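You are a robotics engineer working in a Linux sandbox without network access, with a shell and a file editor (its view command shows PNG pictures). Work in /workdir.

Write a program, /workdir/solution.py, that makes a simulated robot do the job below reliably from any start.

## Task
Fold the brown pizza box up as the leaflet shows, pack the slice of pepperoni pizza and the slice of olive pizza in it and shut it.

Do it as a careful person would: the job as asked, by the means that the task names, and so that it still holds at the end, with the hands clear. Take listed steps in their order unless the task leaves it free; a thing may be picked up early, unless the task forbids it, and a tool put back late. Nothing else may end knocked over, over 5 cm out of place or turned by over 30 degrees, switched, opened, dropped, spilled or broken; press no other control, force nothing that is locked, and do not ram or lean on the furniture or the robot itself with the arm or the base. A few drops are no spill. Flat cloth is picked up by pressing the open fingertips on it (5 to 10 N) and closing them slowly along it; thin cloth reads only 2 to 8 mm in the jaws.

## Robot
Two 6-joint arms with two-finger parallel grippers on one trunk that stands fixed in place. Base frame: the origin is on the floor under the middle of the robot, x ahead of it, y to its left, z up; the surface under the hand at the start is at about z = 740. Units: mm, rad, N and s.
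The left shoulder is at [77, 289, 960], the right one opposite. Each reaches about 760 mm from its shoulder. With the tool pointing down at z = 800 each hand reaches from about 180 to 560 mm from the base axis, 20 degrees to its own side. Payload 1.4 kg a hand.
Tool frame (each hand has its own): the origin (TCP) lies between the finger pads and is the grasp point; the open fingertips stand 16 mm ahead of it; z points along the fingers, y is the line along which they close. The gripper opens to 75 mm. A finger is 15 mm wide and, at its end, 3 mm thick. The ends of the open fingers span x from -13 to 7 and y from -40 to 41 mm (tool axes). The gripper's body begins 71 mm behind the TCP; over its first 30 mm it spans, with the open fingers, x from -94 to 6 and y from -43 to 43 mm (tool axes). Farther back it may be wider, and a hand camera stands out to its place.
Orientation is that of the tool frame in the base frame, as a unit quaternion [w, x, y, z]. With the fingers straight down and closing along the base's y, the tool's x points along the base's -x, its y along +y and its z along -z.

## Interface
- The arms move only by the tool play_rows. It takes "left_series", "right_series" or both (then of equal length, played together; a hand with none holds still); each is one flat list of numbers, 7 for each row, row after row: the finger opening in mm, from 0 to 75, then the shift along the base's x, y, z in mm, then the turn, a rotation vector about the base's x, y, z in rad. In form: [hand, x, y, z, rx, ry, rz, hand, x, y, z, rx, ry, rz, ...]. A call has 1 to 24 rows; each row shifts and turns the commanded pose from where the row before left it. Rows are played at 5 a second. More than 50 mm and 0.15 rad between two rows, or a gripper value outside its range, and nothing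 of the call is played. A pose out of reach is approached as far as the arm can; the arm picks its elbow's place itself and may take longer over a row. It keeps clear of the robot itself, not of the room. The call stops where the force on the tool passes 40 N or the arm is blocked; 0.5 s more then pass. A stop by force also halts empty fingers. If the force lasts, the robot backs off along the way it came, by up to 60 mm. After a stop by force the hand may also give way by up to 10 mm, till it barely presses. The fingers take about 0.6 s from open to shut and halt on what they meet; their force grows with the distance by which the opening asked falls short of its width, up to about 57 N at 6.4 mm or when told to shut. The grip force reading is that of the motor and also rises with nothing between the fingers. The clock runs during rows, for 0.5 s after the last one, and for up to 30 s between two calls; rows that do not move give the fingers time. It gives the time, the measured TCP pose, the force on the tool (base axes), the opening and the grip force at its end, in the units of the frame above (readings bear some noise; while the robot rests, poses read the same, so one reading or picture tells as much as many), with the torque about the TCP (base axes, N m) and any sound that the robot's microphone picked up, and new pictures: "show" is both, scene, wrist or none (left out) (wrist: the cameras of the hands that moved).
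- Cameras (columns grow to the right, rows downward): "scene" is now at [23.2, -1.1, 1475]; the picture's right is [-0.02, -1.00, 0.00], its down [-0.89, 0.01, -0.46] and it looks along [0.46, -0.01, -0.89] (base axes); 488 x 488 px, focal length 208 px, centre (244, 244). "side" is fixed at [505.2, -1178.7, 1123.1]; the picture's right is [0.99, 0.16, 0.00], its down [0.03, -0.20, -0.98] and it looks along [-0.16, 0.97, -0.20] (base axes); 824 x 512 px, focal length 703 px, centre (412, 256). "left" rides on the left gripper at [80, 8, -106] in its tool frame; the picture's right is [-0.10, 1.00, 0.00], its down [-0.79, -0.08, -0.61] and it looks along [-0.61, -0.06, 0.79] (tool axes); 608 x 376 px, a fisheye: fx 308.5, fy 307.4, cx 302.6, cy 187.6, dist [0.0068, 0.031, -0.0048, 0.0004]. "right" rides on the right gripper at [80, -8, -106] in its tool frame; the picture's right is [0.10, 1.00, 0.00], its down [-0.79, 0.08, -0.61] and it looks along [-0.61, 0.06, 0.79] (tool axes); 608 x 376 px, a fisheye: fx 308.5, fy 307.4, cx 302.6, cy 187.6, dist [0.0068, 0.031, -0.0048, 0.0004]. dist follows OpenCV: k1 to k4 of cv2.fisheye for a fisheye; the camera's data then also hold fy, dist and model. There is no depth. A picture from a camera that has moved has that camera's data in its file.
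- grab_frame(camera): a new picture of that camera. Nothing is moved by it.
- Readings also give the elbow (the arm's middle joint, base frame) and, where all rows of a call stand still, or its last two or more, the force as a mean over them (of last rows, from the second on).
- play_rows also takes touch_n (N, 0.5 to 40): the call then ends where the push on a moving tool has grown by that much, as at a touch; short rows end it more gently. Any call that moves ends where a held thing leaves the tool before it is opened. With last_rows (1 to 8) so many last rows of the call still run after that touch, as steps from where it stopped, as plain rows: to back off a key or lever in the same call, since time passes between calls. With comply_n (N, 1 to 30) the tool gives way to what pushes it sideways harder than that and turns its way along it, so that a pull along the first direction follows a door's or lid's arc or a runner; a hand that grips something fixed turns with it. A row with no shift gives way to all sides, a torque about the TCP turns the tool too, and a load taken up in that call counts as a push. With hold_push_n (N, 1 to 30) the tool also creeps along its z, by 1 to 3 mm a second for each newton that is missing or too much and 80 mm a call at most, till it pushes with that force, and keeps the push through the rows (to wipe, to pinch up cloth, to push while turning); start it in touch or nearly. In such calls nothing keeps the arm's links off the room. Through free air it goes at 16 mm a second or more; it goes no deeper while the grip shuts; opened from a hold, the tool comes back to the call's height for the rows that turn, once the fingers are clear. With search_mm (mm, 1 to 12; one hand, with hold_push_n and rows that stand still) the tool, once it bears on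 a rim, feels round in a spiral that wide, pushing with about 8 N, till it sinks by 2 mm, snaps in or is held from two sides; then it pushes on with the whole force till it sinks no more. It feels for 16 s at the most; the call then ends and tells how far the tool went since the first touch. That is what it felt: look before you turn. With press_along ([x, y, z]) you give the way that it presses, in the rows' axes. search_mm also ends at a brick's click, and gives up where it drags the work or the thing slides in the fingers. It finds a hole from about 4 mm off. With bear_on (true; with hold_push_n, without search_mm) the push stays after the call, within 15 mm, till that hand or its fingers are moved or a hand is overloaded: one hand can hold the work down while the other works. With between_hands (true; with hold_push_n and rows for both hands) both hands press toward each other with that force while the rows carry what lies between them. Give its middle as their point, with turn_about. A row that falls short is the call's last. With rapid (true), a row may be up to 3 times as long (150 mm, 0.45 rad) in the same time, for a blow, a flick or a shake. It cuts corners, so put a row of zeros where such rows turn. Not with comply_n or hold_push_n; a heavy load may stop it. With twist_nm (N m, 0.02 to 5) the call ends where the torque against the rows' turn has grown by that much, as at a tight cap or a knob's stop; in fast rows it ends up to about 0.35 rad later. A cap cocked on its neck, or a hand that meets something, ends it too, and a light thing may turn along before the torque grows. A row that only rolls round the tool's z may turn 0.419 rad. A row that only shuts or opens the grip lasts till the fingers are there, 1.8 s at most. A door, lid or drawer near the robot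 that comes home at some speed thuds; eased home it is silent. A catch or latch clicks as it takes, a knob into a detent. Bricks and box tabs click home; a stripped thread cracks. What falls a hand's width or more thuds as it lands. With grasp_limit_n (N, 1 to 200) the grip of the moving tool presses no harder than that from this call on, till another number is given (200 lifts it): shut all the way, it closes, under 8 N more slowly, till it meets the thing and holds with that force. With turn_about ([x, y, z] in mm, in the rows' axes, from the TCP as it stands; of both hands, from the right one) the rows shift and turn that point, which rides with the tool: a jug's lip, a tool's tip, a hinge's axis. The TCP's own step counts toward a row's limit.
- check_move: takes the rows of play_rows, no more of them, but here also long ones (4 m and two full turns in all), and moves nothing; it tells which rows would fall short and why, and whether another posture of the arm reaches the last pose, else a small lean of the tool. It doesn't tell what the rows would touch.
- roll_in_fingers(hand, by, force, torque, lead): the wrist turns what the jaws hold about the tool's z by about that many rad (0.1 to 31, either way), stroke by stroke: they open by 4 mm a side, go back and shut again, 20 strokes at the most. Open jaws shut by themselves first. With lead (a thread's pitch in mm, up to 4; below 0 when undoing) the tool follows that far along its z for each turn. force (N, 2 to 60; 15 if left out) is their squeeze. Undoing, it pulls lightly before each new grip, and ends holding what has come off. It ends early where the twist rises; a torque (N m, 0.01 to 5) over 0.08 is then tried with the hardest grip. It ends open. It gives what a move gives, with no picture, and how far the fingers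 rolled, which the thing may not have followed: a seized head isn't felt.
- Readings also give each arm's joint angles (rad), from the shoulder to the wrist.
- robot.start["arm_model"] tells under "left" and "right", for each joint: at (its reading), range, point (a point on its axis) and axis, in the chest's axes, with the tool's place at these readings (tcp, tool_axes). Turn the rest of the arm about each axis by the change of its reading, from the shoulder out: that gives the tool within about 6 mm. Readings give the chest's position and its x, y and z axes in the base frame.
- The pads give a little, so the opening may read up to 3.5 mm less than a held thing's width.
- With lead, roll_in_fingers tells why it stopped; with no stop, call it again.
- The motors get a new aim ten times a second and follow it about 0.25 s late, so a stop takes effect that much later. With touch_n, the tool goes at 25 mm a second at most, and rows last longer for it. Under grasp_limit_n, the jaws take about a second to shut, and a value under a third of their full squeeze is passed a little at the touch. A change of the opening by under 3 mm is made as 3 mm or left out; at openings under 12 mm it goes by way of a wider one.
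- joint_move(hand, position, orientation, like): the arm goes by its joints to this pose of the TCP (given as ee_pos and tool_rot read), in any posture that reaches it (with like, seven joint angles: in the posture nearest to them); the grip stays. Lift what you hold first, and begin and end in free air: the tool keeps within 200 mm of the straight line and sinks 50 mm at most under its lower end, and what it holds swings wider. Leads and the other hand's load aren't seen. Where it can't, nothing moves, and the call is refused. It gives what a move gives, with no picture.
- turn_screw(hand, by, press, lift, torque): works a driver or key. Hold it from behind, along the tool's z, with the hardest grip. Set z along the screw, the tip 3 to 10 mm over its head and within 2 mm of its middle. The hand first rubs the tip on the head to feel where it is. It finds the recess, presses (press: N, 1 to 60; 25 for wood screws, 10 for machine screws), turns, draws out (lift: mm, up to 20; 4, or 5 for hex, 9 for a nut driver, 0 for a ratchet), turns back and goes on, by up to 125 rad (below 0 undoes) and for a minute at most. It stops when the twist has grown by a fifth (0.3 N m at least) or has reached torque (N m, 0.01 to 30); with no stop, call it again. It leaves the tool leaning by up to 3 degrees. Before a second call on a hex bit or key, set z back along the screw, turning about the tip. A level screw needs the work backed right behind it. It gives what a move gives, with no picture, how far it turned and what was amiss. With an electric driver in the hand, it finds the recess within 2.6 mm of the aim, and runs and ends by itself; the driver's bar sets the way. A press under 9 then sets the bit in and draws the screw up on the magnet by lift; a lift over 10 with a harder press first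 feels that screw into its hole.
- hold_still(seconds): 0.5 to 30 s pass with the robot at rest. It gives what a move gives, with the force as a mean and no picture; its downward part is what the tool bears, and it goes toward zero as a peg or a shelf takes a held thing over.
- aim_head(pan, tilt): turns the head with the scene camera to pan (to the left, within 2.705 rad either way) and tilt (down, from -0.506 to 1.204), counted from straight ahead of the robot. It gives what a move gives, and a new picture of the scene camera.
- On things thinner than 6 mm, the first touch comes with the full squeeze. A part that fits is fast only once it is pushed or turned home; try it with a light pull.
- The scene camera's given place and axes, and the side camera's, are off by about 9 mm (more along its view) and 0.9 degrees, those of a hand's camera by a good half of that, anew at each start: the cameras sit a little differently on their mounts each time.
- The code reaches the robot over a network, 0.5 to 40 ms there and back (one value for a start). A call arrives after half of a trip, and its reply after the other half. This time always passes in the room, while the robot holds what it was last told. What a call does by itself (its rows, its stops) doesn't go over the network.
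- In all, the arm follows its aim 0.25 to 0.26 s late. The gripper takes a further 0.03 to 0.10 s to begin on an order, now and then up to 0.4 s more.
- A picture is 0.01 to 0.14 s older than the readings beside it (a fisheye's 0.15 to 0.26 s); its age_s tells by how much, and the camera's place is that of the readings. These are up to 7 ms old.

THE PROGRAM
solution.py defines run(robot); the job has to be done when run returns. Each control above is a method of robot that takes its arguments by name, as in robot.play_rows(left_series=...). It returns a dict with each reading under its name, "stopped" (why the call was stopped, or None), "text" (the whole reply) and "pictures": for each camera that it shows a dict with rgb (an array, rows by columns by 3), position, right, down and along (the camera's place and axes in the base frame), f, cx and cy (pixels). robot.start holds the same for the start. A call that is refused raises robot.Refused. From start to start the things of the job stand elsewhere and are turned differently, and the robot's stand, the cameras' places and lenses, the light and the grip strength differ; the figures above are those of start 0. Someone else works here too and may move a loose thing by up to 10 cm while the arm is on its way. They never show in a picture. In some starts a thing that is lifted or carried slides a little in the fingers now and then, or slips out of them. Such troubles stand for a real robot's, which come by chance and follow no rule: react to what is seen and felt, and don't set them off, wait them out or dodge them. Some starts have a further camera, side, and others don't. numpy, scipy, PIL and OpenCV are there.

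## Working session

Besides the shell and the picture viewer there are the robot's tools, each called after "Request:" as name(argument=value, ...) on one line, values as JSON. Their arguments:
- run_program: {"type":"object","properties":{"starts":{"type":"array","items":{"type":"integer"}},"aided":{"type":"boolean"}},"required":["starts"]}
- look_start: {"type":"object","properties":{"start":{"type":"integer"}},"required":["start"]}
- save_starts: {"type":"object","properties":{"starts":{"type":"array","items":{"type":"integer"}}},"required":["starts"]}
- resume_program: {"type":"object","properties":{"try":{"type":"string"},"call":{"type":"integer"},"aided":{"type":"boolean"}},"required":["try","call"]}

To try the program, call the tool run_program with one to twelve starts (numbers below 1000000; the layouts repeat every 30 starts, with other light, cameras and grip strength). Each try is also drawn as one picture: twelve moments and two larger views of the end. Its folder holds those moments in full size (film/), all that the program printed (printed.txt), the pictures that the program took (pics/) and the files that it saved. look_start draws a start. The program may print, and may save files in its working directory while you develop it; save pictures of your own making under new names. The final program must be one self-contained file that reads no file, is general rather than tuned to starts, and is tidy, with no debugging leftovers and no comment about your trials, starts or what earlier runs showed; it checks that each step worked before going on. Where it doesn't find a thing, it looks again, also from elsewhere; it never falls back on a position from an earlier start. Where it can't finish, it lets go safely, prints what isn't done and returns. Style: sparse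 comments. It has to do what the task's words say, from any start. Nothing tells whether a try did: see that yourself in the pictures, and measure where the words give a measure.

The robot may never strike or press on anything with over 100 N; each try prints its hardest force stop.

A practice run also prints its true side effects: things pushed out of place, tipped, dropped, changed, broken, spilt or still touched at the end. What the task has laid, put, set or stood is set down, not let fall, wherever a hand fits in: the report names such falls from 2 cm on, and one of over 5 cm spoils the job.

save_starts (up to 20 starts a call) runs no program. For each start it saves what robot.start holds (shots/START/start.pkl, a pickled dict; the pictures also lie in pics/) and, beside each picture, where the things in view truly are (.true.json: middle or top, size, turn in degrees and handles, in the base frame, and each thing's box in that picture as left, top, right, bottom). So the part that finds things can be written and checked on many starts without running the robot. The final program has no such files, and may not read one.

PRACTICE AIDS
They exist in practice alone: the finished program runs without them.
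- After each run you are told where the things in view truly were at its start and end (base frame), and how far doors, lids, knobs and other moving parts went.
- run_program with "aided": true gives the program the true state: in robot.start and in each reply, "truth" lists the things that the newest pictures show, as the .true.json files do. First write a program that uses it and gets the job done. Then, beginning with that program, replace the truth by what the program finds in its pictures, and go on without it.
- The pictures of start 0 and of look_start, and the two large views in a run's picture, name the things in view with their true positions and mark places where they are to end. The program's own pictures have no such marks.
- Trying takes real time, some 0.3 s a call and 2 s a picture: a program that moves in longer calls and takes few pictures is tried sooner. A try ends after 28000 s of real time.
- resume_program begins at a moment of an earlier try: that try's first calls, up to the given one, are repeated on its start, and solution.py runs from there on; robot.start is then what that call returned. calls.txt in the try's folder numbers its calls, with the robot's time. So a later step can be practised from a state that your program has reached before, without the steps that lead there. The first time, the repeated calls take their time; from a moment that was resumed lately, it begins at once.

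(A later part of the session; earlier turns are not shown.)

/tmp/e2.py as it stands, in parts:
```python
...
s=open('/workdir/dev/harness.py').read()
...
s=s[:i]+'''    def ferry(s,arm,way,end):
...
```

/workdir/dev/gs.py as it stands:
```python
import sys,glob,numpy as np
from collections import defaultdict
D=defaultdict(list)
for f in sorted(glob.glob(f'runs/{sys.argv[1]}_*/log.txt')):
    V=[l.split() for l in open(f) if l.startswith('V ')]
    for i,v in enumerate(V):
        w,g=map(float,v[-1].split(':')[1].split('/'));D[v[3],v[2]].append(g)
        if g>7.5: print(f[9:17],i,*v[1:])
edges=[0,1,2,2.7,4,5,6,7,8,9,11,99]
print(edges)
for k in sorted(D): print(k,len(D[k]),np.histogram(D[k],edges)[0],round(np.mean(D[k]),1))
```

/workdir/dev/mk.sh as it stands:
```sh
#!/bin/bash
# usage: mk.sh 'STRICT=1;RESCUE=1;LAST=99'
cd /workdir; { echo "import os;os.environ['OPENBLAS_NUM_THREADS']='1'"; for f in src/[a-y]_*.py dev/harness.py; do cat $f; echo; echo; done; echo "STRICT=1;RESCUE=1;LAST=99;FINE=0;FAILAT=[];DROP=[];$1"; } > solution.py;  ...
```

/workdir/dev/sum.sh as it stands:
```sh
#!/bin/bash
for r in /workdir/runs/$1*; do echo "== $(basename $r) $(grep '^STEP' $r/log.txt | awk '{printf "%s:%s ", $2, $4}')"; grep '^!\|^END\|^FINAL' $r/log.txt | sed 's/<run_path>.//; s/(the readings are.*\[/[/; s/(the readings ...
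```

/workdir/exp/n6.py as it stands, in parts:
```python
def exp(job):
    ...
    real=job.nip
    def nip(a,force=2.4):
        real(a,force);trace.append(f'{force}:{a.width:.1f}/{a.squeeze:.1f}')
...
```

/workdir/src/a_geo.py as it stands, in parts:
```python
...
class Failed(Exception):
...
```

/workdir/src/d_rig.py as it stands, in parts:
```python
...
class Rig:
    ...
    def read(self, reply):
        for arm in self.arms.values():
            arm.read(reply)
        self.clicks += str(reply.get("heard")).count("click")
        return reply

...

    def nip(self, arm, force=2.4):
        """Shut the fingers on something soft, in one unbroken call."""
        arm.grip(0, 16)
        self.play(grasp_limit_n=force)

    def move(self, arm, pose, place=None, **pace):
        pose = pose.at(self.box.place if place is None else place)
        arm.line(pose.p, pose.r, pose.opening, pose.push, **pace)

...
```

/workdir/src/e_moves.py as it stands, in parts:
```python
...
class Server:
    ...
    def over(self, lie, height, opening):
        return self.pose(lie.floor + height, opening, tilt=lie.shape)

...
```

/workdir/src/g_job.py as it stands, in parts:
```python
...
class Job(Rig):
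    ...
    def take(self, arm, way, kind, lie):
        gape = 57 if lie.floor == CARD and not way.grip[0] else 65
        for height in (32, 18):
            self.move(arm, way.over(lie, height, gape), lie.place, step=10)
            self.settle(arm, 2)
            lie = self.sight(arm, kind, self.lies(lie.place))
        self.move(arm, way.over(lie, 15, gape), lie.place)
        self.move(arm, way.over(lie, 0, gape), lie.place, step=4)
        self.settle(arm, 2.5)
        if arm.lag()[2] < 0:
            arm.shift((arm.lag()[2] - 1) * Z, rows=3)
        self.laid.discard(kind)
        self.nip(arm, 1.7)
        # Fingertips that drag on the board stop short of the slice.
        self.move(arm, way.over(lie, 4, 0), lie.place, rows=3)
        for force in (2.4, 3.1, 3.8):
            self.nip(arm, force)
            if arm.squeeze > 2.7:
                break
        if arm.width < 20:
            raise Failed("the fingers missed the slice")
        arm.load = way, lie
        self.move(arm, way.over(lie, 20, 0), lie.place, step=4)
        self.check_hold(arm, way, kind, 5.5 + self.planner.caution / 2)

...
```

```bash
cd /workdir && cp old/final4.py solution.py && python3 dev/gs.py 137; for s in 298 250 257 239; do for k in p o; do echo -n "$s $k: "; grep -h "^[VT] $k" runs/137_start$s/log.txt | sed 's/^T.*/|/; s/.*://' | tr '\n' ' '; echo; done; done
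```

```text
start239 12 p 0 p 3.2:36.3/7.8
start250 19 p 180 p 3.2:38.8/7.6
start250 22 p 180 p 3.2:39.5/7.7
start250 25 p 180 p 3.2:36.5/7.7
start250 38 p 180 p 3.2:35.7/8.9
start250 39 p 180 p 3.2:35.7/8.1
start257 65 o 180 o 4.2:39.9/7.8
start264 51 o 0 o 4.2:39.4/8.0
start264 53 o 0 o 4.2:40.3/7.6
start264 78 o 0 o 4.2:43.5/7.8
start275 52 o 0 o 4.2:37.6/7.9
start298 19 p 0 p 3.2:33.5/7.6
start298 36 p 0 p 3.2:33.9/7.8
start298 39 p 0 p 3.2:35.1/7.6
start317 4 p 0 p 3.2:39.4/7.7
start317 15 p 0 p 3.2:41.6/7.6
start317 29 p 0 p 3.2:37.6/8.3
[0, 1, 2, 2.7, 4, 5, 6, 7, 8, 9, 11, 99]
('o', '0') 160 [ 0  0  4 66 63 13  8  5  1  0  0] 4.2
('o', '180') 160 [ 0  0  7 79 54 16  2  2  0  0  0] 4.0
('p', '0') 200 [ 0  5 20 77 27 28 26 16  1  0  0] 4.4
('p', '180') 120 [ 0  0 11 54 23 18  7  5  2  0  0] 4.2
298 p: 36.7/6.2 39.4/2.7 37.4/5.5 40.2/2.8 37.8/4.7 37.8/5.9 39.8/3.6 39.8/3.5 | 39.8/2.6 39.8/3.5 39.8/2.6 40.2/3.1 40.2/3.4 38.6/5.7 39.4/5.3 41.0/3.3 | 36.7/5.7 39.4/2.9 33.9/7.1 33.5/7.6 37.4/2.8 37.8/2.2 36.3/4.8 36.7/5.4 | 35.9/3.2 33.9/5.4 32.4/7.2 35.9/2.8 35.9/2.7 36.7/2.8 35.5/4.1 36.3/2.7 | 33.9/5.7 34.3/6.0 33.5/7.2 37.4/2.6 33.9/7.8 36.7/3.9 34.3/6.8 35.1/7.6 | 
298 o: 39.0/4.2 39.8/3.4 39.8/3.6 41.7/2.9 40.2/4.7 42.1/3.6 42.9/2.6 42.1/4.1 | 39.0/3.7 39.8/2.8 38.6/4.3 39.8/3.4 39.8/4.4 39.8/4.7 40.6/3.4 40.6/3.9 | 39.4/2.5 39.4/3.1 38.2/4.3 40.2/2.7 39.8/3.4 39.8/3.6 40.6/2.9 40.2/3.4 | 39.8/3.3 38.6/4.3 40.6/2.7 39.0/4.5 39.4/4.7 39.8/4.4 40.2/4.1 40.2/4.4 | 39.8/2.6 39.4/3.4 39.4/3.7 39.4/4.5 40.2/3.7 40.2/4.0 41.0/3.2 40.6/3.5 | 
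250 p: 41.8/4.8 43.7/3.7 42.6/6.3 45.2/3.3 43.7/5.9 44.5/5.0 47.1/3.1 47.1/3.6 | 42.9/3.2 44.1/2.1 42.9/2.6 42.9/3.7 42.9/4.0 43.7/3.4 42.2/5.4 43.3/5.3 | 42.9/3.1 42.6/3.6 38.8/7.4 38.8/7.6 42.6/3.1 42.6/4.1 39.5/7.7 43.3/4.2 | 39.1/4.1 36.5/7.7 38.4/4.6 38.4/5.7 38.8/5.9 39.5/4.7 40.7/3.8 42.9/2.2 | 36.9/6.4 37.2/6.1 39.9/2.8 38.4/5.7 39.1/4.9 42.6/2.3 35.7/8.9 35.7/8.1 | 
250 o: 43.3/4.4 44.8/2.9 44.8/3.5 45.6/3.1 44.8/4.4 44.8/4.4 46.0/3.3 44.8/4.9 | 42.2/4.1 42.6/5.4 42.9/4.9 44.8/3.3 43.7/4.8 42.6/6.3 44.5/4.0 45.2/3.9 | 42.9/4.3 42.6/4.6 43.3/4.2 45.2/3.1 44.1/4.1 44.8/3.4 44.5/4.9 44.8/4.8 | 42.9/4.7 44.5/3.3 44.8/3.5 45.6/2.7 47.5/3.6 46.7/3.9 47.1/4.1 47.5/4.3 | 44.8/3.1 44.1/4.3 45.6/2.6 45.6/3.4 46.7/3.2 45.2/4.8 45.6/5.0 46.0/5.3 | 
257 p: 39.9/3.2 41.5/2.1 40.4/4.0 42.0/3.3 42.5/1.8 42.2/2.6 41.2/4.1 42.8/2.5 | 38.7/4.9 41.3/2.6 41.1/3.2 41.7/2.4 41.3/3.0 42.0/2.6 40.3/4.8 40.2/4.6 | 39.0/4.9 41.7/3.0 41.3/3.0 42.2/2.2 41.1/3.5 42.2/3.4 42.0/3.3 40.6/5.6 | 39.0/4.8 41.5/2.4 41.2/2.8 41.0/3.5 41.7/3.0 41.3/3.2 39.8/5.2 40.2/5.3 | 39.8/5.1 42.4/2.7 42.9/2.7 42.6/2.5 42.2/3.5 43.0/3.0 42.0/3.5 43.0/2.9 | 
257 o: 45.9/2.6 45.2/3.8 46.9/2.3 46.1/4.0 46.4/4.2 46.9/4.6 48.9/2.2 49.7/2.5 | 45.2/2.5 43.8/4.0 45.6/3.0 45.1/3.4 46.8/2.9 46.1/3.5 47.1/3.3 45.8/5.2 | 43.2/4.0 44.3/3.9 46.1/3.0 45.9/3.3 46.7/2.9 47.5/2.9 46.8/4.3 48.6/3.4 | 43.0/4.2 39.9/7.8 43.2/3.8 44.2/3.6 45.1/3.8 42.8/6.9 44.5/5.3 47.2/2.8 | 44.7/2.4 45.4/3.1 45.2/3.2 46.0/3.1 46.0/3.4 46.3/3.4 46.9/3.5 48.6/2.9 | 
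239 p: 36.0/7.0 39.1/3.1 37.5/6.0 40.0/2.7 38.1/6.2 40.0/3.6 40.0/3.5 38.8/5.3 | 40.3/2.1 36.9/5.9 39.1/3.9 36.3/6.0 36.3/7.8 39.1/3.6 40.0/3.4 37.2/7.3 | 36.3/6.8 39.1/3.0 37.8/5.3 36.6/6.5 37.8/4.7 37.8/5.2 39.7/3.4 38.4/6.0 | 36.9/3.5 34.4/7.1 37.2/3.8 37.5/2.8 36.0/5.6 36.3/6.3 36.3/6.0 36.6/6.2 | 36.9/3.7 36.9/4.3 36.3/5.1 37.2/4.3 36.6/5.6 36.0/7.3 38.8/2.5 38.8/3.7 | 
239 o: 45.6/3.7 45.6/3.5 45.6/4.3 45.6/4.5 46.8/4.1 47.1/4.1 49.0/3.2 48.0/4.3 | 49.0/3.4 49.9/2.8 49.3/4.5 50.2/3.3 50.5/3.5 51.5/4.1 52.4/3.6 51.8/3.7 | 45.9/5.2 46.5/4.0 47.4/3.7 48.4/3.7 47.7/4.6 48.7/3.7 48.4/4.6 50.2/3.5 | 45.0/4.1 46.2/3.7 46.2/3.8 45.9/5.1 48.0/3.5 47.7/4.2 48.0/4.3 49.0/3.9 | 48.7/2.9 48.7/3.9 49.6/3.2 49.9/4.5 50.2/4.4 50.8/3.8 52.4/2.6 51.1/4.4 | 
```

```bash
cd /workdir
python3 - <<'E'
p='src/g_job.py';s=open(p).read()
old='''        self.nip(arm, 1.7)
        # Fingertips that drag on the board stop short of the slice.
        self.move(arm, way.over(lie, 4, 0), lie.place, rows=3)
        for force in (2.4, 3.1, 3.8):
            self.nip(arm, force)
            if arm.squeeze > 2.7:
                break
        if arm.width < 20:
            raise Failed("the fingers missed the slice")
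        arm.load = way, lie
'''
new='''        self.nip(arm, 4.2)
        # Jaws that start again in touch overshoot, so the limit is lower from here on.
        self.move(arm, way.over(lie, 4, 0), lie.place, rows=3)
        self.nip(arm)
        if arm.width < 20:
            raise Failed("the fingers missed the slice")
        arm.load = way, lie
        if arm.squeeze < 2:
            raise Failed("the grip is too weak")
'''
assert old in s;open(p,'w').write(s.replace(old,new))
p='src/d_rig.py';s=open(p).read();open(p,'w').write(s.replace('def nip(self, arm, force=2.4)','def nip(self, arm, force=2.6)'))
E
sed -i 's/def nip(a,force=2.4)/def nip(a,force=2.6)/' exp/n6.py
grep -n "def pack" -A62 src/g_job.py; grep -n "def check_hold" -A24 src/g_job.py; grep -n "self.pack" src/*.py
dev/mk.sh "STRICT=0;RESCUE=0;N=8
$(cat exp/n6.py)"
```

```text
612:    def pack(self):
613-        lies = self.find_slices()
614-        inside = {kind: within(self.box.place, lie.place) for kind, lie in lies.items()}
615-        packed = [kind for kind in lies if room_in_box(inside[kind]) > -1
616-                  and (kind in self.laid or not fingers_fit(inside[kind]))]
617-        self.planner.kept_free = [finger_block(place) for place, floor, _ in lies.values()
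618-                                  if floor != CARD]
619-        if len(packed) == len(KINDS):
620-            return True
621-        kinds = [kind for kind in lies if kind not in packed]
622-        if not kinds:
623-            self.give_way()
624-            raise Failed("a slice isn't in sight")
625-        kinds = [kind for kind in kinds if lies[kind].floor == CARD] or kinds
626-        berths = free_berths(inside[packed[0]] if packed else None)
627-        if not berths:
628-            berths, kinds = free_berths(None), packed
629-        grips = {kind: Server.ways(lies[kind]) for kind in kinds}
630-        marks = {(arm, kind): self.planner.rate(arm, grips[kind], lies[kind].place)[0]
631-                 for arm in self.arms.values() for kind in kinds}
632-        arm, kind = max(marks, key=lambda key: marks[key].max() + 2 * self.random.random()
633-                        - norm(inside[key[1]][:2]) / 30)
634-        best = marks[arm, kind].max()
635-        if best < -11 and any(self.rake(far, lies[far])
636-                              for far in sorted(kinds, key=lambda k: lies[k].place[0])):
637-            return False
638-        ways = [Server(*grip.grip, berth=berth, cost=-mark - room / 2) for berth, room in berths
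639-                for grip, mark in zip(grips[kind], marks[arm, kind]) if mark > best - 7]
640-        if not ways:
641-            raise Failed("a slice is out of reach")
642-        self.serve(*self.prepare(ways, enough=-8, teams=[(arm,)]), kind, lies[kind])
643-        return False
644-
645-    def give_way(self):
646-        """Slide the box away from the board, in case a slice leans on its wall."""
647-        toward = unit((self.board - self.box.place) * vec(1, 1, 0))
648-        if self.planner.caution < 12:
649-            self.planner.kept_free = [finger_block(self.box.place + 95 * toward)]
650-            with suppress(OutOfReach):
651-                self.prepare(Pincher.ways(self.walls))
652-
653-    def sight(self, arm, kind, lies):
654-        """How a slice lies that is so near to the fingers that they may hide its crust."""
655-        view = self.still_picture(arm) if arm.load else self.slice_picture(arm)
656-        found, mark = gauge_slice(view, kind, lies, 76)
657-        if mark < 0.69 - self.planner.caution / 100 or norm((found.place - lies[0].place)[:2]) > 18:
658-            raise Failed("the slice has moved")
659-        return found
660-
661-    def held(self, arm, way):
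662-        """Where the slice in a hand ought to be."""
663-        p, r = arm.pose()
664-        spin = r @ way.r.T
665-        (x, y, z), angle = p - spin @ way.p, np.arctan2(spin[1, 0], spin[0, 0])
666-        return Lie(vec(x, y, angle), z - TABLE, turn(Z, -angle) @ spin)
667-
668-    def check_hold(self, arm, way, kind, allowed=20):
669-        """Note how far the slice has slid in the fingers, unless the camera sees it edge on."""
670-        self.play()
671-        if way.grip[1] < 20:
672-            place, floor, tilt = self.held(arm, way)
673-            squashed = [Lie(place, floor, tilt * vec(width, 1, 1)) for width in (0.9, 0.83)]
674-            slid = within(place, self.sight(arm, kind, squashed).place)
668:    def check_hold(self, arm, way, kind, allowed=20):
669-        """Note how far the slice has slid in the fingers, unless the camera sees it edge on."""
670-        self.play()
671-        if way.grip[1] < 20:
672-            place, floor, tilt = self.held(arm, way)
673-            squashed = [Lie(place, floor, tilt * vec(width, 1, 1)) for width in (0.9, 0.83)]
674-            slid = within(place, self.sight(arm, kind, squashed).place)
675-            way.slip(slid)
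676-            if abs(slid[1]) > allowed:
677-                raise Failed("the slice hangs loose")
678-
679-    def serve(self, arm, way, kind, seen):
680-        self.visit(arm, way.hover(seen), seen.place)
681-        lie = self.spot_slices(arm, [kind], seen.place, 100).get(kind)
682-        if lie is None or apart(seen.place, lie.place) > 35:
683-            return
684-        self.take(arm, way, kind, lie)
685-        box = self.box
686-        if lie.floor != CARD and not self.planner.caution:
687-            place = slide_to_fit(self.picture("scene"), box.place, box.folds, (), 126)
688-            if apart(place, box.place) > 22:
689-                raise Failed("the box has moved")
690-        self.ferry(arm, way, box.place + turn(Z, box.place[2]) @ way.entry())
691-        self.look(arm)
692-        with suppress(Failed):
src/g_job.py:946:        yield "pack the slices", 14, self.pack
```

Request:
run_program(starts=[298,317,253,254,267,272,274,250], aided=true)

```text
start 298: the program ran to its end; ended at 656 s after 435 calls; force stops 0; side effects: pizza pepperoni broken; picture: runs/138_start298/film.png
truly, at the start (base frame, mm): brown pizza box middle [394.0, 239.0, 741.0], turned 26.0 degrees; slice of pepperoni pizza middle [422.0, -131.0, 761.0], turned -159.0 degrees; brown pizza box inside top [394.0, 241.0, 743.0], turned 26.0 degrees; slice of olive pizza middle [513.0, -75.0, 761.0], turned 23.0 degrees; brown pizza box left side middle [295.0, 191.0, 741.0], turned to 0.0 degrees (shut 90.0, open 0.0); brown pizza box left back ear middle [244.0, 294.0, 741.0], turned to 0.0 degrees (shut 90.0, open 0.0); brown pizza box back wall middle [344.0, 343.0, 741.0], turned to -0.0 degrees (shut 90.0, open 0.0); brown pizza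 box left front ear middle [346.0, 85.0, 741.0], turned to -0.0 degrees (shut 90.0, open 0.0); brown pizza box front wall middle [445.0, 135.0, 741.0], turned to -0.0 degrees (shut 90.0, open 0.0); wooden serving board middle [468.0, -103.0, 746.0], turned -59.0 degrees; brown pizza box wall top middle [457.0, 110.0, 741.0], turned to -0.0 degrees (shut 90.0, open 0.0); brown pizza box right side middle [494.0, 288.0, 741.0], turned to -0.0 degrees (shut 90.0, open 0.0); brown pizza box inner wall middle [469.0, 86.0, 741.0], turned to 0.0 degrees (shut 90.0, open 0.0); brown pizza box right back ear middle [443.0, 391.0, 741.0], turned to 0.0 degrees (shut 90.0, open 0.0); brown pizza box right front ear middle [545.0, 182.0, 741.0], turned to -0.0 degrees (shut 90.0, open 0.0); brown pizza box left lid wing middle [203.0, 401.0, 741.0], turned to 0.0 degrees (shut 90.0, open 0.0)
truly, at the end (base frame, mm): brown pizza box middle [394.0, 239.0, 741.0], turned 26.0 degrees; slice of pepperoni pizza middle [415.0, -137.0, 761.0], turned -168.0 degrees; brown pizza box inside top [394.0, 241.0, 743.0], turned 26.0 degrees; slice of olive pizza middle [523.0, -59.0, 761.0], turned 28.0 degrees; brown pizza box lid flap middle [249.0, 538.0, 741.0], turned to 0.0 degrees (shut 90.0, open 0.0); brown pizza box lid middle [295.0, 442.0, 741.0], turned to -0.0 degrees (shut 90.0, open 0.0); brown pizza box left lid wing middle [203.0, 401.0, 741.0], turned to 0.0 degrees (shut 90.0, open 0.0); brown pizza box right lid wing middle [384.0, 489.0, 741.0], turned to 0.0 degrees (shut 90.0, open 0.0); brown pizza box back wall middle [344.0, 343.0, 741.0], turned to -0.0 degrees (shut 90.0, open 0.0); brown pizza box left back ear middle [244.0, 294.0, 741.0], turned to 0.0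 degrees (shut 90.0, open 0.0); brown pizza box right back ear middle [443.0, 391.0, 741.0], turned to 0.0 degrees (shut 90.0, open 0.0); brown pizza box left side middle [295.0, 191.0, 741.0], turned to 0.0 degrees (shut 90.0, open 0.0); brown pizza box right side middle [494.0, 288.0, 741.0], turned to -0.0 degrees (shut 90.0, open 0.0)
truly, parts that move: brown pizza box left side turns from 90 (shut) to 0 (open) degrees: 0 at the start, 0 to 0 on the way, 0 at the end; brown pizza box left back ear turns from 90 (shut) to 0 (open) degrees: 0 at the start, 0 to 0 on the way, 0 at the end; brown pizza box back wall turns from 90 (shut) to 0 (open) degrees: -0 at the start, -0 to -0 on the way, -0 at the end; brown pizza box left front ear turns from 90 (shut) to 0 (open) degrees: -0 at the start, -0 to -0 on the way, -0 at the end; brown pizza box front wall turns from 90 (shut) to 0 (open) degrees: -0 at the start, -0 to -0 on the way, -0 at the end; brown pizza box wall top turns from 90 (shut) to 0 (open) degrees: -0 at the start, -0 to -0 on the way, -0 at the end; brown pizza box right side turns from 90 (shut) to 0 (open) degrees: -0 at the start, -0 to -0 on the way, -0 at the end; brown pizza box inner wall turns from 90 (shut) to 0 (open) degrees: 0 at the start, 0 to 0 on the way, 0 at the end

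start 317: the program ran to its end; ended at 622 s after 425 calls; force stops 1, the hardest at 40 N; side effects: pizza olive broken; picture: runs/138_start317/film.png
truly, at the start (base frame, mm): brown pizza box middle [309.0, 186.0, 741.0], turned -5.0 degrees; slice of pepperoni pizza middle [401.0, -115.0, 761.0], turned 65.0 degrees; brown pizza box inside top [309.0, 188.0, 743.0], turned -5.0 degrees; slice of olive pizza middle [374.0, -219.0, 761.0], turned -113.0 degrees; brown pizza box right side middle [419.0, 176.0, 741.0], turned to 0.0 degrees (shut 90.0, open 0.0); brown pizza box back wall middle [319.0, 301.0, 741.0], turned to -0.0 degrees (shut 90.0, open 0.0); brown pizza box right back ear middle [429.0, 291.0, 741.0], turned to 0.0 degrees (shut 90.0, open 0.0); brown pizza box left side middle [199.0, 196.0, 741.0], turned to 0.0 degrees (shut 90.0, open 0.0); brown pizza box front wall middle [299.0, 71.0, 741.0], turned to -0.0 degrees (shut 90.0, open 0.0); brown pizza box left back ear middle [209.0, 310.0, 741.0], turned to 0.0 degrees (shut 90.0, open 0.0); brown pizza box right front ear middle [409.0, 60.0, 741.0], turned to -0.0 degrees (shut 90.0, open 0.0); brown pizza box wall top middle [297.0, 43.0, 741.0], turned to -0.0 degrees (shut 90.0, open 0.0); brown pizza box inner wall middle [294.0, 17.0, 741.0], turned to 0.0 degrees (shut 90.0, open 0.0); brown pizza box left front ear middle [189.0, 79.0, 741.0], turned to -0.0 degrees (shut 90.0, open 0.0); brown pizza box lid middle [329.0, 411.0, 741.0], turned to 0.0 degrees (shut 90.0, open 0.0); brown pizza box right lid wing middle [429.0, 406.0, 741.0], turned to 0.0 degrees (shut 90.0, open 0.0)
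truly, at the end (base frame, mm): brown pizza box middle [309.0, 186.0, 741.0], turned -5.0 degrees; slice of pepperoni pizza middle [399.0, -104.0, 761.0], turned 66.0 degrees; brown pizza box inside top [309.0, 188.0, 743.0], turned -5.0 degrees; slice of olive pizza middle [378.0, -210.0, 761.0], turned -114.0 degrees; brown pizza box left lid wing middle [229.0, 423.0, 741.0], turned to 0.0 degrees (shut 90.0, open 0.0); brown pizza box lid flap middle [338.0, 517.0, 741.0], turned to 0.0 degrees (shut 90.0, open 0.0); brown pizza box lid middle [329.0, 411.0, 741.0], turned to 0.0 degrees (shut 90.0, open 0.0); brown pizza box left back ear middle [209.0, 310.0, 741.0], turned to 0.0 degrees (shut 90.0, open 0.0); brown pizza box back wall middle [319.0, 301.0, 741.0], turned to -0.0 degrees (shut 90.0, open 0.0); brown pizza box right lid wing middle [429.0, 406.0, 741.0], turned to 0.0 degrees (shut 90.0, open 0.0); brown pizza box right back ear middle [429.0, 291.0, 741.0], turned to 0.0 degrees (shut 90.0, open 0.0); brown pizza box left side middle [199.0, 196.0, 741.0], turned to 0.0 degrees (shut 90.0, open 0.0); wooden serving board middle [388.0, -167.0, 746.0], turned 165.0 degrees; brown pizza box right side middle [419.0, 176.0, 741.0], turned to 0.0 degrees (shut 90.0, open 0.0)
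truly, parts that move: brown pizza box right side turns from 90 (shut) to 0 (open) degrees: 0 at the start, 0 to 0 on the way, 0 at the end; brown pizza box back wall turns from 90 (shut) to 0 (open) degrees: -0 at the start, -0 to -0 on the way, -0 at the end; brown pizza box right back ear turns from 90 (shut) to 0 (open) degrees: 0 at the start, 0 to 0 on the way, 0 at the end; brown pizza box left side turns from 90 (shut) to 0 (open) degrees: 0 at the start, 0 to 0 on the way, 0 at the end; brown pizza box front wall turns from 90 (shut) to 0 (open) degrees: -0 at the start, -0 to -0 on the way, -0 at the end; brown pizza box left back ear turns from 90 (shut) to 0 (open) degrees: 0 at the start, 0 to 0 on the way, 0 at the end; brown pizza box right front ear turns from 90 (shut) to 0 (open) degrees: -0 at the start, -0 to -0 on the way, -0 at the end; brown pizza box wall top turns from 90 (shut) to 0 (open) degrees: -0 at the start, -0 to -0 on the way, -0 at the end

start 253: the program ran to its end; ended at 607 s after 398 calls; force stops 0; side effects: none; picture: runs/138_start253/film.png
truly, at the start (base frame, mm): brown pizza box middle [407.0, 174.0, 741.0], turned 21.0 degrees; slice of pepperoni pizza middle [371.0, -225.0, 761.0], turned -85.0 degrees; brown pizza box inside top [406.0, 176.0, 743.0], turned 21.0 degrees; slice of olive pizza middle [342.0, -122.0, 761.0], turned 97.0 degrees; wooden serving board middle [357.0, -174.0, 746.0], turned 15.0 degrees; brown pizza box left side middle [304.0, 134.0, 741.0], turned to 0.0 degrees (shut 90.0, open 0.0); brown pizza box left front ear middle [347.0, 25.0, 741.0], turned to -0.0 degrees (shut 90.0, open 0.0); brown pizza box left back ear middle [262.0, 241.0, 741.0],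 turned to 0.0 degrees (shut 90.0, open 0.0); brown pizza box inner wall middle [469.0, 16.0, 741.0], turned to 0.0 degrees (shut 90.0, open 0.0); brown pizza box back wall middle [364.0, 282.0, 741.0], turned to -0.0 degrees (shut 90.0, open 0.0); brown pizza box front wall middle [449.0, 67.0, 741.0], turned to -0.0 degrees (shut 90.0, open 0.0); brown pizza box wall top middle [459.0, 41.0, 741.0], turned to -0.0 degrees (shut 90.0, open 0.0); brown pizza box right side middle [510.0, 215.0, 741.0], turned to 0.0 degrees (shut 90.0, open 0.0); brown pizza box left lid wing middle [229.0, 351.0, 741.0], turned to 0.0 degrees (shut 90.0, open 0.0); brown pizza box right back ear middle [467.0, 322.0, 741.0], turned to 0.0 degrees (shut 90.0, open 0.0); brown pizza box lid middle [324.0, 385.0, 741.0], turned to 0.0 degrees (shut 90.0, open 0.0)
truly, at the end (base frame, mm): brown pizza box middle [407.0, 174.0, 741.0], turned 21.0 degrees; slice of pepperoni pizza middle [359.0, -229.0, 761.0], turned -83.0 degrees; brown pizza box inside top [406.0, 176.0, 743.0], turned 21.0 degrees; slice of olive pizza middle [331.0, -106.0, 761.0], turned 101.0 degrees; brown pizza box lid flap middle [285.0, 483.0, 741.0], turned to 0.0 degrees (shut 90.0, open 0.0); brown pizza box left lid wing middle [229.0, 351.0, 741.0], turned to 0.0 degrees (shut 90.0, open 0.0); brown pizza box lid middle [324.0, 385.0, 741.0], turned to 0.0 degrees (shut 90.0, open 0.0); brown pizza box right lid wing middle [416.0, 425.0, 741.0], turned to 0.0 degrees (shut 90.0, open 0.0); brown pizza box back wall middle [364.0, 282.0, 741.0], turned to -0.0 degrees (shut 90.0, open 0.0); brown pizza box left back ear middle [262.0, 241.0, 741.0], turned to 0.0 degrees (shut 90.0, open 0.0); brown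 pizza box right back ear middle [467.0, 322.0, 741.0], turned to 0.0 degrees (shut 90.0, open 0.0); wooden serving board middle [357.0, -174.0, 746.0], turned 15.0 degrees; brown pizza box left side middle [304.0, 134.0, 741.0], turned to 0.0 degrees (shut 90.0, open 0.0)
truly, parts that move: brown pizza box left side turns from 90 (shut) to 0 (open) degrees: 0 at the start, 0 to 0 on the way, 0 at the end; brown pizza box left front ear turns from 90 (shut) to 0 (open) degrees: -0 at the start, -0 to -0 on the way, -0 at the end; brown pizza box left back ear turns from 90 (shut) to 0 (open) degrees: 0 at the start, 0 to 0 on the way, 0 at the end; brown pizza box inner wall turns from 90 (shut) to 0 (open) degrees: 0 at the start, 0 to 0 on the way, 0 at the end; brown pizza box back wall turns from 90 (shut) to 0 (open) degrees: -0 at the start, -0 to -0 on the way, -0 at the end; brown pizza box front wall turns from 90 (shut) to 0 (open) degrees: -0 at the start, -0 to -0 on the way, -0 at the end; brown pizza box wall top turns from 90 (shut) to 0 (open) degrees: -0 at the start, -0 to -0 on the way, -0 at the end; brown pizza box right side turns from 90 (shut) to 0 (open) degrees: 0 at the start, 0 to 0 on the way, 0 at the end

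start 254: the program ran to its end; ended at 611 s after 416 calls; force stops 0; side effects: none; picture: runs/138_start254/film.png
truly, at the start (base frame, mm): brown pizza box middle [345.0, 243.0, 741.0], turned -6.0 degrees; slice of pepperoni pizza middle [351.0, -73.0, 761.0], turned 98.0 degrees; brown pizza box inside top [345.0, 245.0, 743.0], turned -6.0 degrees; slice of olive pizza middle [384.0, -175.0, 761.0], turned -80.0 degrees; brown pizza box right side middle [455.0, 232.0, 741.0], turned to 0.0 degrees (shut 90.0, open 0.0); brown pizza box front wall middle [334.0, 128.0, 741.0], turned to -0.0 degrees (shut 90.0, open 0.0); brown pizza box left side middle [235.0, 254.0, 741.0], turned to 0.0 degrees (shut 90.0, open 0.0); brown pizza box back wall middle [357.0, 358.0, 741.0], turned to -0.0 degrees (shut 90.0, open 0.0); wooden serving board middle [367.0, -124.0, 746.0], turned -162.0 degrees; brown pizza box inner wall middle [328.0, 74.0, 741.0], turned to 0.0 degrees (shut 90.0, open 0.0); brown pizza box wall top middle [331.0, 101.0, 741.0], turned to -0.0 degrees (shut 90.0, open 0.0); brown pizza box right back ear middle [467.0, 346.0, 741.0], turned to 0.0 degrees (shut 90.0, open 0.0); brown pizza box right front ear middle [443.0, 115.0, 741.0], turned to -0.0 degrees (shut 90.0, open 0.0); brown pizza box left back ear middle [247.0, 369.0, 741.0], turned to 0.0 degrees (shut 90.0, open 0.0); brown pizza box left front ear middle [223.0, 137.0, 741.0], turned to -0.0 degrees (shut 90.0, open 0.0); brown pizza box lid middle [368.0, 468.0, 741.0], turned to 0.0 degrees (shut 90.0, open 0.0)
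truly, at the end (base frame, mm): brown pizza box middle [345.0, 243.0, 741.0], turned -6.0 degrees; slice of pepperoni pizza middle [348.0, -61.0, 761.0], turned 100.0 degrees; brown pizza box inside top [345.0, 245.0, 743.0], turned -6.0 degrees; slice of olive pizza middle [375.0, -171.0, 761.0], turned -78.0 degrees; brown pizza box left lid wing middle [268.0, 482.0, 741.0], turned to 0.0 degrees (shut 90.0, open 0.0); brown pizza box left back ear middle [247.0, 369.0, 741.0], turned to 0.0 degrees (shut 90.0, open 0.0); brown pizza box lid middle [368.0, 468.0, 741.0], turned to 0.0 degrees (shut 90.0, open 0.0); brown pizza box back wall middle [357.0, 358.0, 741.0], turned to -0.0 degrees (shut 90.0, open 0.0); brown pizza box lid flap middle [379.0, 574.0, 741.0], turned to 0.0 degrees (shut 90.0, open 0.0); brown pizza box left side middle [235.0, 254.0, 741.0], turned to 0.0 degrees (shut 90.0, open 0.0); brown pizza box right lid wing middle [469.0, 461.0, 741.0], turned to 0.0 degrees (shut 90.0, open 0.0); brown pizza box right back ear middle [467.0, 346.0, 741.0], turned to 0.0 degrees (shut 90.0, open 0.0); brown pizza box right side middle [455.0, 232.0, 741.0], turned to 0.0 degrees (shut 90.0, open 0.0); brown pizza box left front ear middle [223.0, 137.0, 741.0], turned to -0.0 degrees (shut 90.0, open 0.0); brown pizza box front wall middle [334.0, 128.0, 741.0], turned to -0.0 degrees (shut 90.0, open 0.0)
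truly, parts that move: brown pizza box right side turns from 90 (shut) to 0 (open) degrees: 0 at the start, 0 to 0 on the way, 0 at the end; brown pizza box front wall turns from 90 (shut) to 0 (open) degrees: -0 at the start, -0 to -0 on the way, -0 at the end; brown pizza box left side turns from 90 (shut) to 0 (open) degrees: 0 at the start, 0 to 0 on the way, 0 at the end; brown pizza box back wall turns from 90 (shut) to 0 (open) degrees: -0 at the start, -0 to -0 on the way, -0 at the end; brown pizza box inner wall turns from 90 (shut) to 0 (open) degrees: 0 at the start, 0 to 0 on the way, 0 at the end; brown pizza box wall top turns from 90 (shut) to 0 (open) degrees: -0 at the start, -0 to -0 on the way, -0 at the end; brown pizza box right back ear turns from 90 (shut) to 0 (open) degrees: 0 at the start, 0 to 0 on the way, 0 at the end; brown pizza box right front ear turns from 90 (shut) to 0 (open) degrees: -0 at the start, -0 to -0 on the way, -0 at the end

start 267: the program ran to its end; ended at 393 s after 258 calls; force stops 0; side effects: none; picture: runs/138_start267/film.png
truly, at the start (base frame, mm): brown pizza box middle [375.0, 116.0, 741.0], turned 14.0 degrees; slice of pepperoni pizza middle [649.0, -202.0, 761.0], turned 0.0 degrees; brown pizza box inside top [375.0, 118.0, 743.0], turned 14.0 degrees; slice of olive pizza middle [544.0, -220.0, 761.0], turned -178.0 degrees; brown pizza box left side middle [268.0, 90.0, 741.0], turned to 0.0 degrees (shut 90.0, open 0.0); brown pizza box left back ear middle [241.0, 202.0, 741.0], turned to 0.0 degrees (shut 90.0, open 0.0); brown pizza box left front ear middle [295.0, -24.0, 741.0], turned to -0.0 degrees (shut 90.0, open 0.0); brown pizza box back wall middle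 [348.0, 229.0, 741.0], turned to -0.0 degrees (shut 90.0, open 0.0); brown pizza box front wall middle [402.0, 4.0, 741.0], turned to -0.0 degrees (shut 90.0, open 0.0); brown pizza box wall top middle [409.0, -23.0, 741.0], turned to -0.0 degrees (shut 90.0, open 0.0); brown pizza box right side middle [483.0, 142.0, 741.0], turned to 0.0 degrees (shut 90.0, open 0.0); brown pizza box inner wall middle [415.0, -49.0, 741.0], turned to 0.0 degrees (shut 90.0, open 0.0); brown pizza box right back ear middle [455.0, 254.0, 741.0], turned to 0.0 degrees (shut 90.0, open 0.0); brown pizza box right front ear middle [510.0, 28.0, 741.0], turned to -0.0 degrees (shut 90.0, open 0.0); brown pizza box left lid wing middle [223.0, 315.0, 741.0], turned to 0.0 degrees (shut 90.0, open 0.0); brown pizza box lid middle [322.0, 336.0, 741.0], turned to 0.0 degrees (shut 90.0, open 0.0)
truly, at the end (base frame, mm): brown pizza box middle [375.0, 116.0, 741.0], turned 14.0 degrees; slice of pepperoni pizza middle [649.0, -201.0, 761.0], turned 0.0 degrees; brown pizza box inside top [375.0, 118.0, 743.0], turned 14.0 degrees; slice of olive pizza middle [551.0, -238.0, 761.0], turned 179.0 degrees; brown pizza box lid flap middle [297.0, 439.0, 741.0], turned to 0.0 degrees (shut 90.0, open 0.0); brown pizza box left lid wing middle [223.0, 315.0, 741.0], turned to 0.0 degrees (shut 90.0, open 0.0); brown pizza box lid middle [322.0, 336.0, 741.0], turned to 0.0 degrees (shut 90.0, open 0.0); brown pizza box right lid wing middle [419.0, 363.0, 741.0], turned to 0.0 degrees (shut 90.0, open 0.0); brown pizza box back wall middle [348.0, 229.0, 741.0], turned to -0.0 degrees (shut 90.0, open 0.0); brown pizza box left back ear middle [241.0, 202.0, 741.0], turned to 0.0 degrees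 (shut 90.0, open 0.0); brown pizza box right back ear middle [455.0, 254.0, 741.0], turned to 0.0 degrees (shut 90.0, open 0.0)
truly, parts that move: brown pizza box left side turns from 90 (shut) to 0 (open) degrees: 0 at the start, 0 to 0 on the way, 0 at the end; brown pizza box left back ear turns from 90 (shut) to 0 (open) degrees: 0 at the start, 0 to 0 on the way, 0 at the end; brown pizza box left front ear turns from 90 (shut) to 0 (open) degrees: -0 at the start, -0 to -0 on the way, -0 at the end; brown pizza box back wall turns from 90 (shut) to 0 (open) degrees: -0 at the start, -0 to -0 on the way, -0 at the end; brown pizza box front wall turns from 90 (shut) to 0 (open) degrees: -0 at the start, -0 to -0 on the way, -0 at the end; brown pizza box wall top turns from 90 (shut) to 0 (open) degrees: -0 at the start, -0 to -0 on the way, -0 at the end; brown pizza box right side turns from 90 (shut) to 0 (open) degrees: 0 at the start, 0 to 0 on the way, 0 at the end; brown pizza box inner wall turns from 90 (shut) to 0 (open) degrees: 0 at the start, 0 to 0 on the way, 0 at the end

start 272: the program ran to its end; ended at 371 s after 236 calls; force stops 0; side effects: none; picture: runs/138_start272/film.png
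truly, at the start (base frame, mm): brown pizza box middle [449.0, 195.0, 741.0], turned 1.0 degrees; slice of pepperoni pizza middle [573.0, -222.0, 761.0], turned -144.0 degrees; brown pizza box inside top [449.0, 196.0, 743.0], turned 1.0 degrees; slice of olive pizza middle [647.0, -144.0, 761.0], turned 38.0 degrees; brown pizza box left lid wing middle [344.0, 422.0, 741.0], turned to 0.0 degrees (shut 90.0, open 0.0); brown pizza box lid flap middle [442.0, 527.0, 741.0], turned to 0.0 degrees (shut 90.0, open 0.0); brown pizza box lid middle [444.0, 421.0, 741.0], turned to 0.0 degrees (shut 90.0, open 0.0); brown pizza box left back ear middle [336.0, 308.0, 741.0], turned to 0.0 degrees (shut 90.0, open 0.0); brown pizza box right lid wing middle [545.0, 426.0, 741.0], turned to 0.0 degrees (shut 90.0, open 0.0); brown pizza box back wall middle [447.0, 310.0, 741.0], turned to -0.0 degrees (shut 90.0, open 0.0); brown pizza box right back ear middle [557.0, 312.0, 741.0], turned to 0.0 degrees (shut 90.0, open 0.0); brown pizza box left side middle [338.0, 192.0, 741.0], turned to 0.0 degrees (shut 90.0, open 0.0)
truly, at the end (base frame, mm): brown pizza box middle [449.0, 195.0, 741.0], turned 1.0 degrees; slice of pepperoni pizza middle [589.0, -211.0, 761.0], turned -147.0 degrees; brown pizza box inside top [449.0, 196.0, 743.0], turned 1.0 degrees; slice of olive pizza middle [647.0, -144.0, 761.0], turned 38.0 degrees; brown pizza box left lid wing middle [344.0, 422.0, 741.0], turned to 0.0 degrees (shut 90.0, open 0.0); brown pizza box left back ear middle [336.0, 308.0, 741.0], turned to 0.0 degrees (shut 90.0, open 0.0); brown pizza box lid flap middle [442.0, 527.0, 741.0], turned to 0.0 degrees (shut 90.0, open 0.0); brown pizza box lid middle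 [444.0, 421.0, 741.0], turned to 0.0 degrees (shut 90.0, open 0.0); brown pizza box back wall middle [447.0, 310.0, 741.0], turned to -0.0 degrees (shut 90.0, open 0.0); brown pizza box left side middle [338.0, 192.0, 741.0], turned to 0.0 degrees (shut 90.0, open 0.0); brown pizza box right lid wing middle [545.0, 426.0, 741.0], turned to 0.0 degrees (shut 90.0, open 0.0); brown pizza box right back ear middle [557.0, 312.0, 741.0], turned to 0.0 degrees (shut 90.0, open 0.0)
truly, parts that move: brown pizza box left lid wing turns from 90 (shut) to 0 (open) degrees: 0 at the start, 0 to 0 on the way, 0 at the end; brown pizza box lid flap turns from 90 (shut) to 0 (open) degrees: 0 at the start, 0 to 0 on the way, 0 at the end; brown pizza box lid turns from 90 (shut) to 0 (open) degrees: 0 at the start, 0 to 0 on the way, 0 at the end; brown pizza box left back ear turns from 90 (shut) to 0 (open) degrees: 0 at the start, 0 to 0 on the way, 0 at the end; brown pizza box right lid wing turns from 90 (shut) to 0 (open) degrees: 0 at the start, 0 to 0 on the way, 0 at the end; brown pizza box back wall turns from 90 (shut) to 0 (open) degrees: -0 at the start, -0 to -0 on the way, -0 at the end; brown pizza box right back ear turns from 90 (shut) to 0 (open) degrees: 0 at the start, 0 to 0 on the way, 0 at the end; brown pizza box left side turns from 90 (shut) to 0 (open) degrees: 0 at the start, 0 to 0 on the way, 0 at the end

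start 274: the program ran to its end; ended at 623 s after 400 calls; force stops 0; side effects: none; picture: runs/138_start274/film.png
truly, at the start (base frame, mm): brown pizza box middle [374.0, 93.0, 741.0], turned -25.0 degrees; slice of pepperoni pizza middle [311.0, -330.0, 761.0], turned -107.0 degrees; brown pizza box inside top [375.0, 95.0, 743.0], turned -25.0 degrees; slice of olive pizza middle [323.0, -224.0, 761.0], turned 75.0 degrees; wooden serving board middle [317.0, -277.0, 746.0], turned -7.0 degrees; brown pizza box left side middle [274.0, 141.0, 741.0], turned to 0.0 degrees (shut 90.0, open 0.0); brown pizza box front wall middle [324.0, -11.0, 741.0], turned to -0.0 degrees (shut 90.0, open 0.0); brown pizza box left front ear middle [224.0, 35.0, 741.0], turned to -0.0 degrees (shut 90.0, open 0.0); brown pizza box wall top middle [312.0, -36.0, 741.0], turned to -0.0 degrees (shut 90.0, open 0.0); brown pizza box inner wall middle [301.0, -60.0, 741.0], turned to 0.0 degrees (shut 90.0, open 0.0); brown pizza box right side middle [474.0, 46.0, 741.0], turned to 0.0 degrees (shut 90.0, open 0.0); brown pizza box back wall middle [424.0, 198.0, 741.0], turned to -0.0 degrees (shut 90.0, open 0.0); brown pizza box left back ear middle [324.0, 245.0, 741.0], turned to 0.0 degrees (shut 90.0, open 0.0); brown pizza box right front ear middle [423.0, -60.0, 741.0], turned to -0.0 degrees (shut 90.0, open 0.0); brown pizza box right back ear middle [523.0, 150.0, 741.0], turned to 0.0 degrees (shut 90.0, open 0.0); brown pizza box lid middle [471.0, 298.0, 741.0], turned to 0.0 degrees (shut 90.0, open 0.0)
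truly, at the end (base frame, mm): brown pizza box middle [374.0, 93.0, 741.0], turned -25.0 degrees; slice of pepperoni pizza middle [331.0, -367.0, 761.0], turned -117.0 degrees; brown pizza box inside top [375.0, 95.0, 743.0], turned -25.0 degrees; slice of olive pizza middle [330.0, -219.0, 761.0], turned 76.0 degrees; brown pizza box left lid wing middle [382.0, 344.0, 741.0], turned to 0.0 degrees (shut 90.0, open 0.0); wooden serving board middle [317.0, -277.0, 746.0], turned -7.0 degrees; brown pizza box left back ear middle [324.0, 245.0, 741.0], turned to 0.0 degrees (shut 90.0, open 0.0); brown pizza box lid flap middle [517.0, 393.0, 741.0], turned to 0.0 degrees (shut 90.0, open 0.0); brown pizza box lid middle [471.0, 298.0, 741.0], turned to 0.0 degrees (shut 90.0, open 0.0); brown pizza box back wall middle [424.0, 198.0, 741.0], turned to -0.0 degrees (shut 90.0, open 0.0); brown pizza box left side middle [274.0, 141.0, 741.0], turned to 0.0 degrees (shut 90.0, open 0.0)
truly, parts that move: brown pizza box left side turns from 90 (shut) to 0 (open) degrees: 0 at the start, 0 to 0 on the way, 0 at the end; brown pizza box front wall turns from 90 (shut) to 0 (open) degrees: -0 at the start, -0 to -0 on the way, -0 at the end; brown pizza box left front ear turns from 90 (shut) to 0 (open) degrees: -0 at the start, -0 to -0 on the way, -0 at the end; brown pizza box wall top turns from 90 (shut) to 0 (open) degrees: -0 at the start, -0 to -0 on the way, -0 at the end; brown pizza box inner wall turns from 90 (shut) to 0 (open) degrees: 0 at the start, 0 to 0 on the way, 0 at the end; brown pizza box right side turns from 90 (shut) to 0 (open) degrees: 0 at the start, 0 to 0 on the way, 0 at the end; brown pizza box back wall turns from 90 (shut) to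 0 (open) degrees: -0 at the start, -0 to -0 on the way, -0 at the end; brown pizza box left back ear turns from 90 (shut) to 0 (open) degrees: 0 at the start, 0 to 0 on the way, 0 at the end

start 250: the program ran to its end; ended at 668 s after 456 calls; force stops 0; side effects: none; picture: runs/138_start250/film.png
truly, at the start (base frame, mm): brown pizza box middle [375.0, 157.0, 741.0], turned -15.0 degrees; slice of pepperoni pizza middle [563.0, -224.0, 761.0], turned -75.0 degrees; brown pizza box inside top [375.0, 159.0, 743.0], turned -15.0 degrees; slice of olive pizza middle [517.0, -128.0, 761.0], turned 107.0 degrees; brown pizza box left side middle [268.0, 187.0, 741.0], turned to 0.0 degrees (shut 90.0, open 0.0); brown pizza box back wall middle [405.0, 269.0, 741.0], turned to -0.0 degrees (shut 90.0, open 0.0); brown pizza box front wall middle [344.0, 46.0, 741.0], turned to -0.0 degrees (shut 90.0, open 0.0); brown pizza box right side middle [481.0, 128.0, 741.0], turned to 0.0 degrees (shut 90.0, open 0.0); brown pizza box left back ear middle [299.0, 298.0, 741.0], turned to 0.0 degrees (shut 90.0, open 0.0); brown pizza box wall top middle [336.0, 19.0, 741.0], turned to -0.0 degrees (shut 90.0, open 0.0); brown pizza box left front ear middle [237.0, 73.0, 741.0], turned to -0.0 degrees (shut 90.0, open 0.0); brown pizza box right back ear middle [512.0, 239.0, 741.0], turned to 0.0 degrees (shut 90.0, open 0.0); brown pizza box inner wall middle [329.0, -7.0, 741.0], turned to 0.0 degrees (shut 90.0, open 0.0); brown pizza box right front ear middle [450.0, 14.0, 741.0], turned to -0.0 degrees (shut 90.0, open 0.0); brown pizza box lid middle [435.0, 375.0, 741.0], turned to 0.0 degrees (shut 90.0, open 0.0); brown pizza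 box left lid wing middle [339.0, 405.0, 741.0], turned to 0.0 degrees (shut 90.0, open 0.0)
truly, at the end (base frame, mm): brown pizza box middle [375.0, 157.0, 741.0], turned -15.0 degrees; slice of pepperoni pizza middle [574.0, -225.0, 761.0], turned -77.0 degrees; brown pizza box inside top [375.0, 159.0, 743.0], turned -15.0 degrees; slice of olive pizza middle [512.0, -137.0, 761.0], turned 108.0 degrees; brown pizza box left lid wing middle [339.0, 405.0, 741.0], turned to 0.0 degrees (shut 90.0, open 0.0); brown pizza box left back ear middle [299.0, 298.0, 741.0], turned to 0.0 degrees (shut 90.0, open 0.0); brown pizza box lid middle [435.0, 375.0, 741.0], turned to 0.0 degrees (shut 90.0, open 0.0); brown pizza box lid flap middle [463.0, 477.0, 741.0], turned to 0.0 degrees (shut 90.0, open 0.0); brown pizza box back wall middle [405.0, 269.0, 741.0], turned to -0.0 degrees (shut 90.0, open 0.0); brown pizza box left side middle [268.0, 187.0, 741.0], turned to 0.0 degrees (shut 90.0, open 0.0); brown pizza box right lid wing middle [533.0, 351.0, 741.0], turned to 0.0 degrees (shut 90.0, open 0.0); brown pizza box right back ear middle [512.0, 239.0, 741.0], turned to 0.0 degrees (shut 90.0, open 0.0)
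truly, parts that move: brown pizza box left side turns from 90 (shut) to 0 (open) degrees: 0 at the start, 0 to 0 on the way, 0 at the end; brown pizza box back wall turns from 90 (shut) to 0 (open) degrees: -0 at the start, -0 to -0 on the way, -0 at the end; brown pizza box front wall turns from 90 (shut) to 0 (open) degrees: -0 at the start, -0 to -0 on the way, -0 at the end; brown pizza box right side turns from 90 (shut) to 0 (open) degrees: 0 at the start, 0 to 0 on the way, 0 at the end; brown pizza box left back ear turns from 90 (shut) to 0 (open) degrees: 0 at the start, 0 to 0 on the way, 0 at the end; brown pizza box wall top turns from 90 (shut) to 0 (open) degrees: -0 at the start, -0 to -0 on the way, -0 at the end; brown pizza box left front ear turns from 90 (shut) to 0 (open) degrees: -0 at the start, -0 to -0 on the way, -0 at the end; brown pizza box right back ear turns from 90 (shut) to 0 (open) degrees: 0 at the start, 0 to 0 on the way, 0 at the end
```

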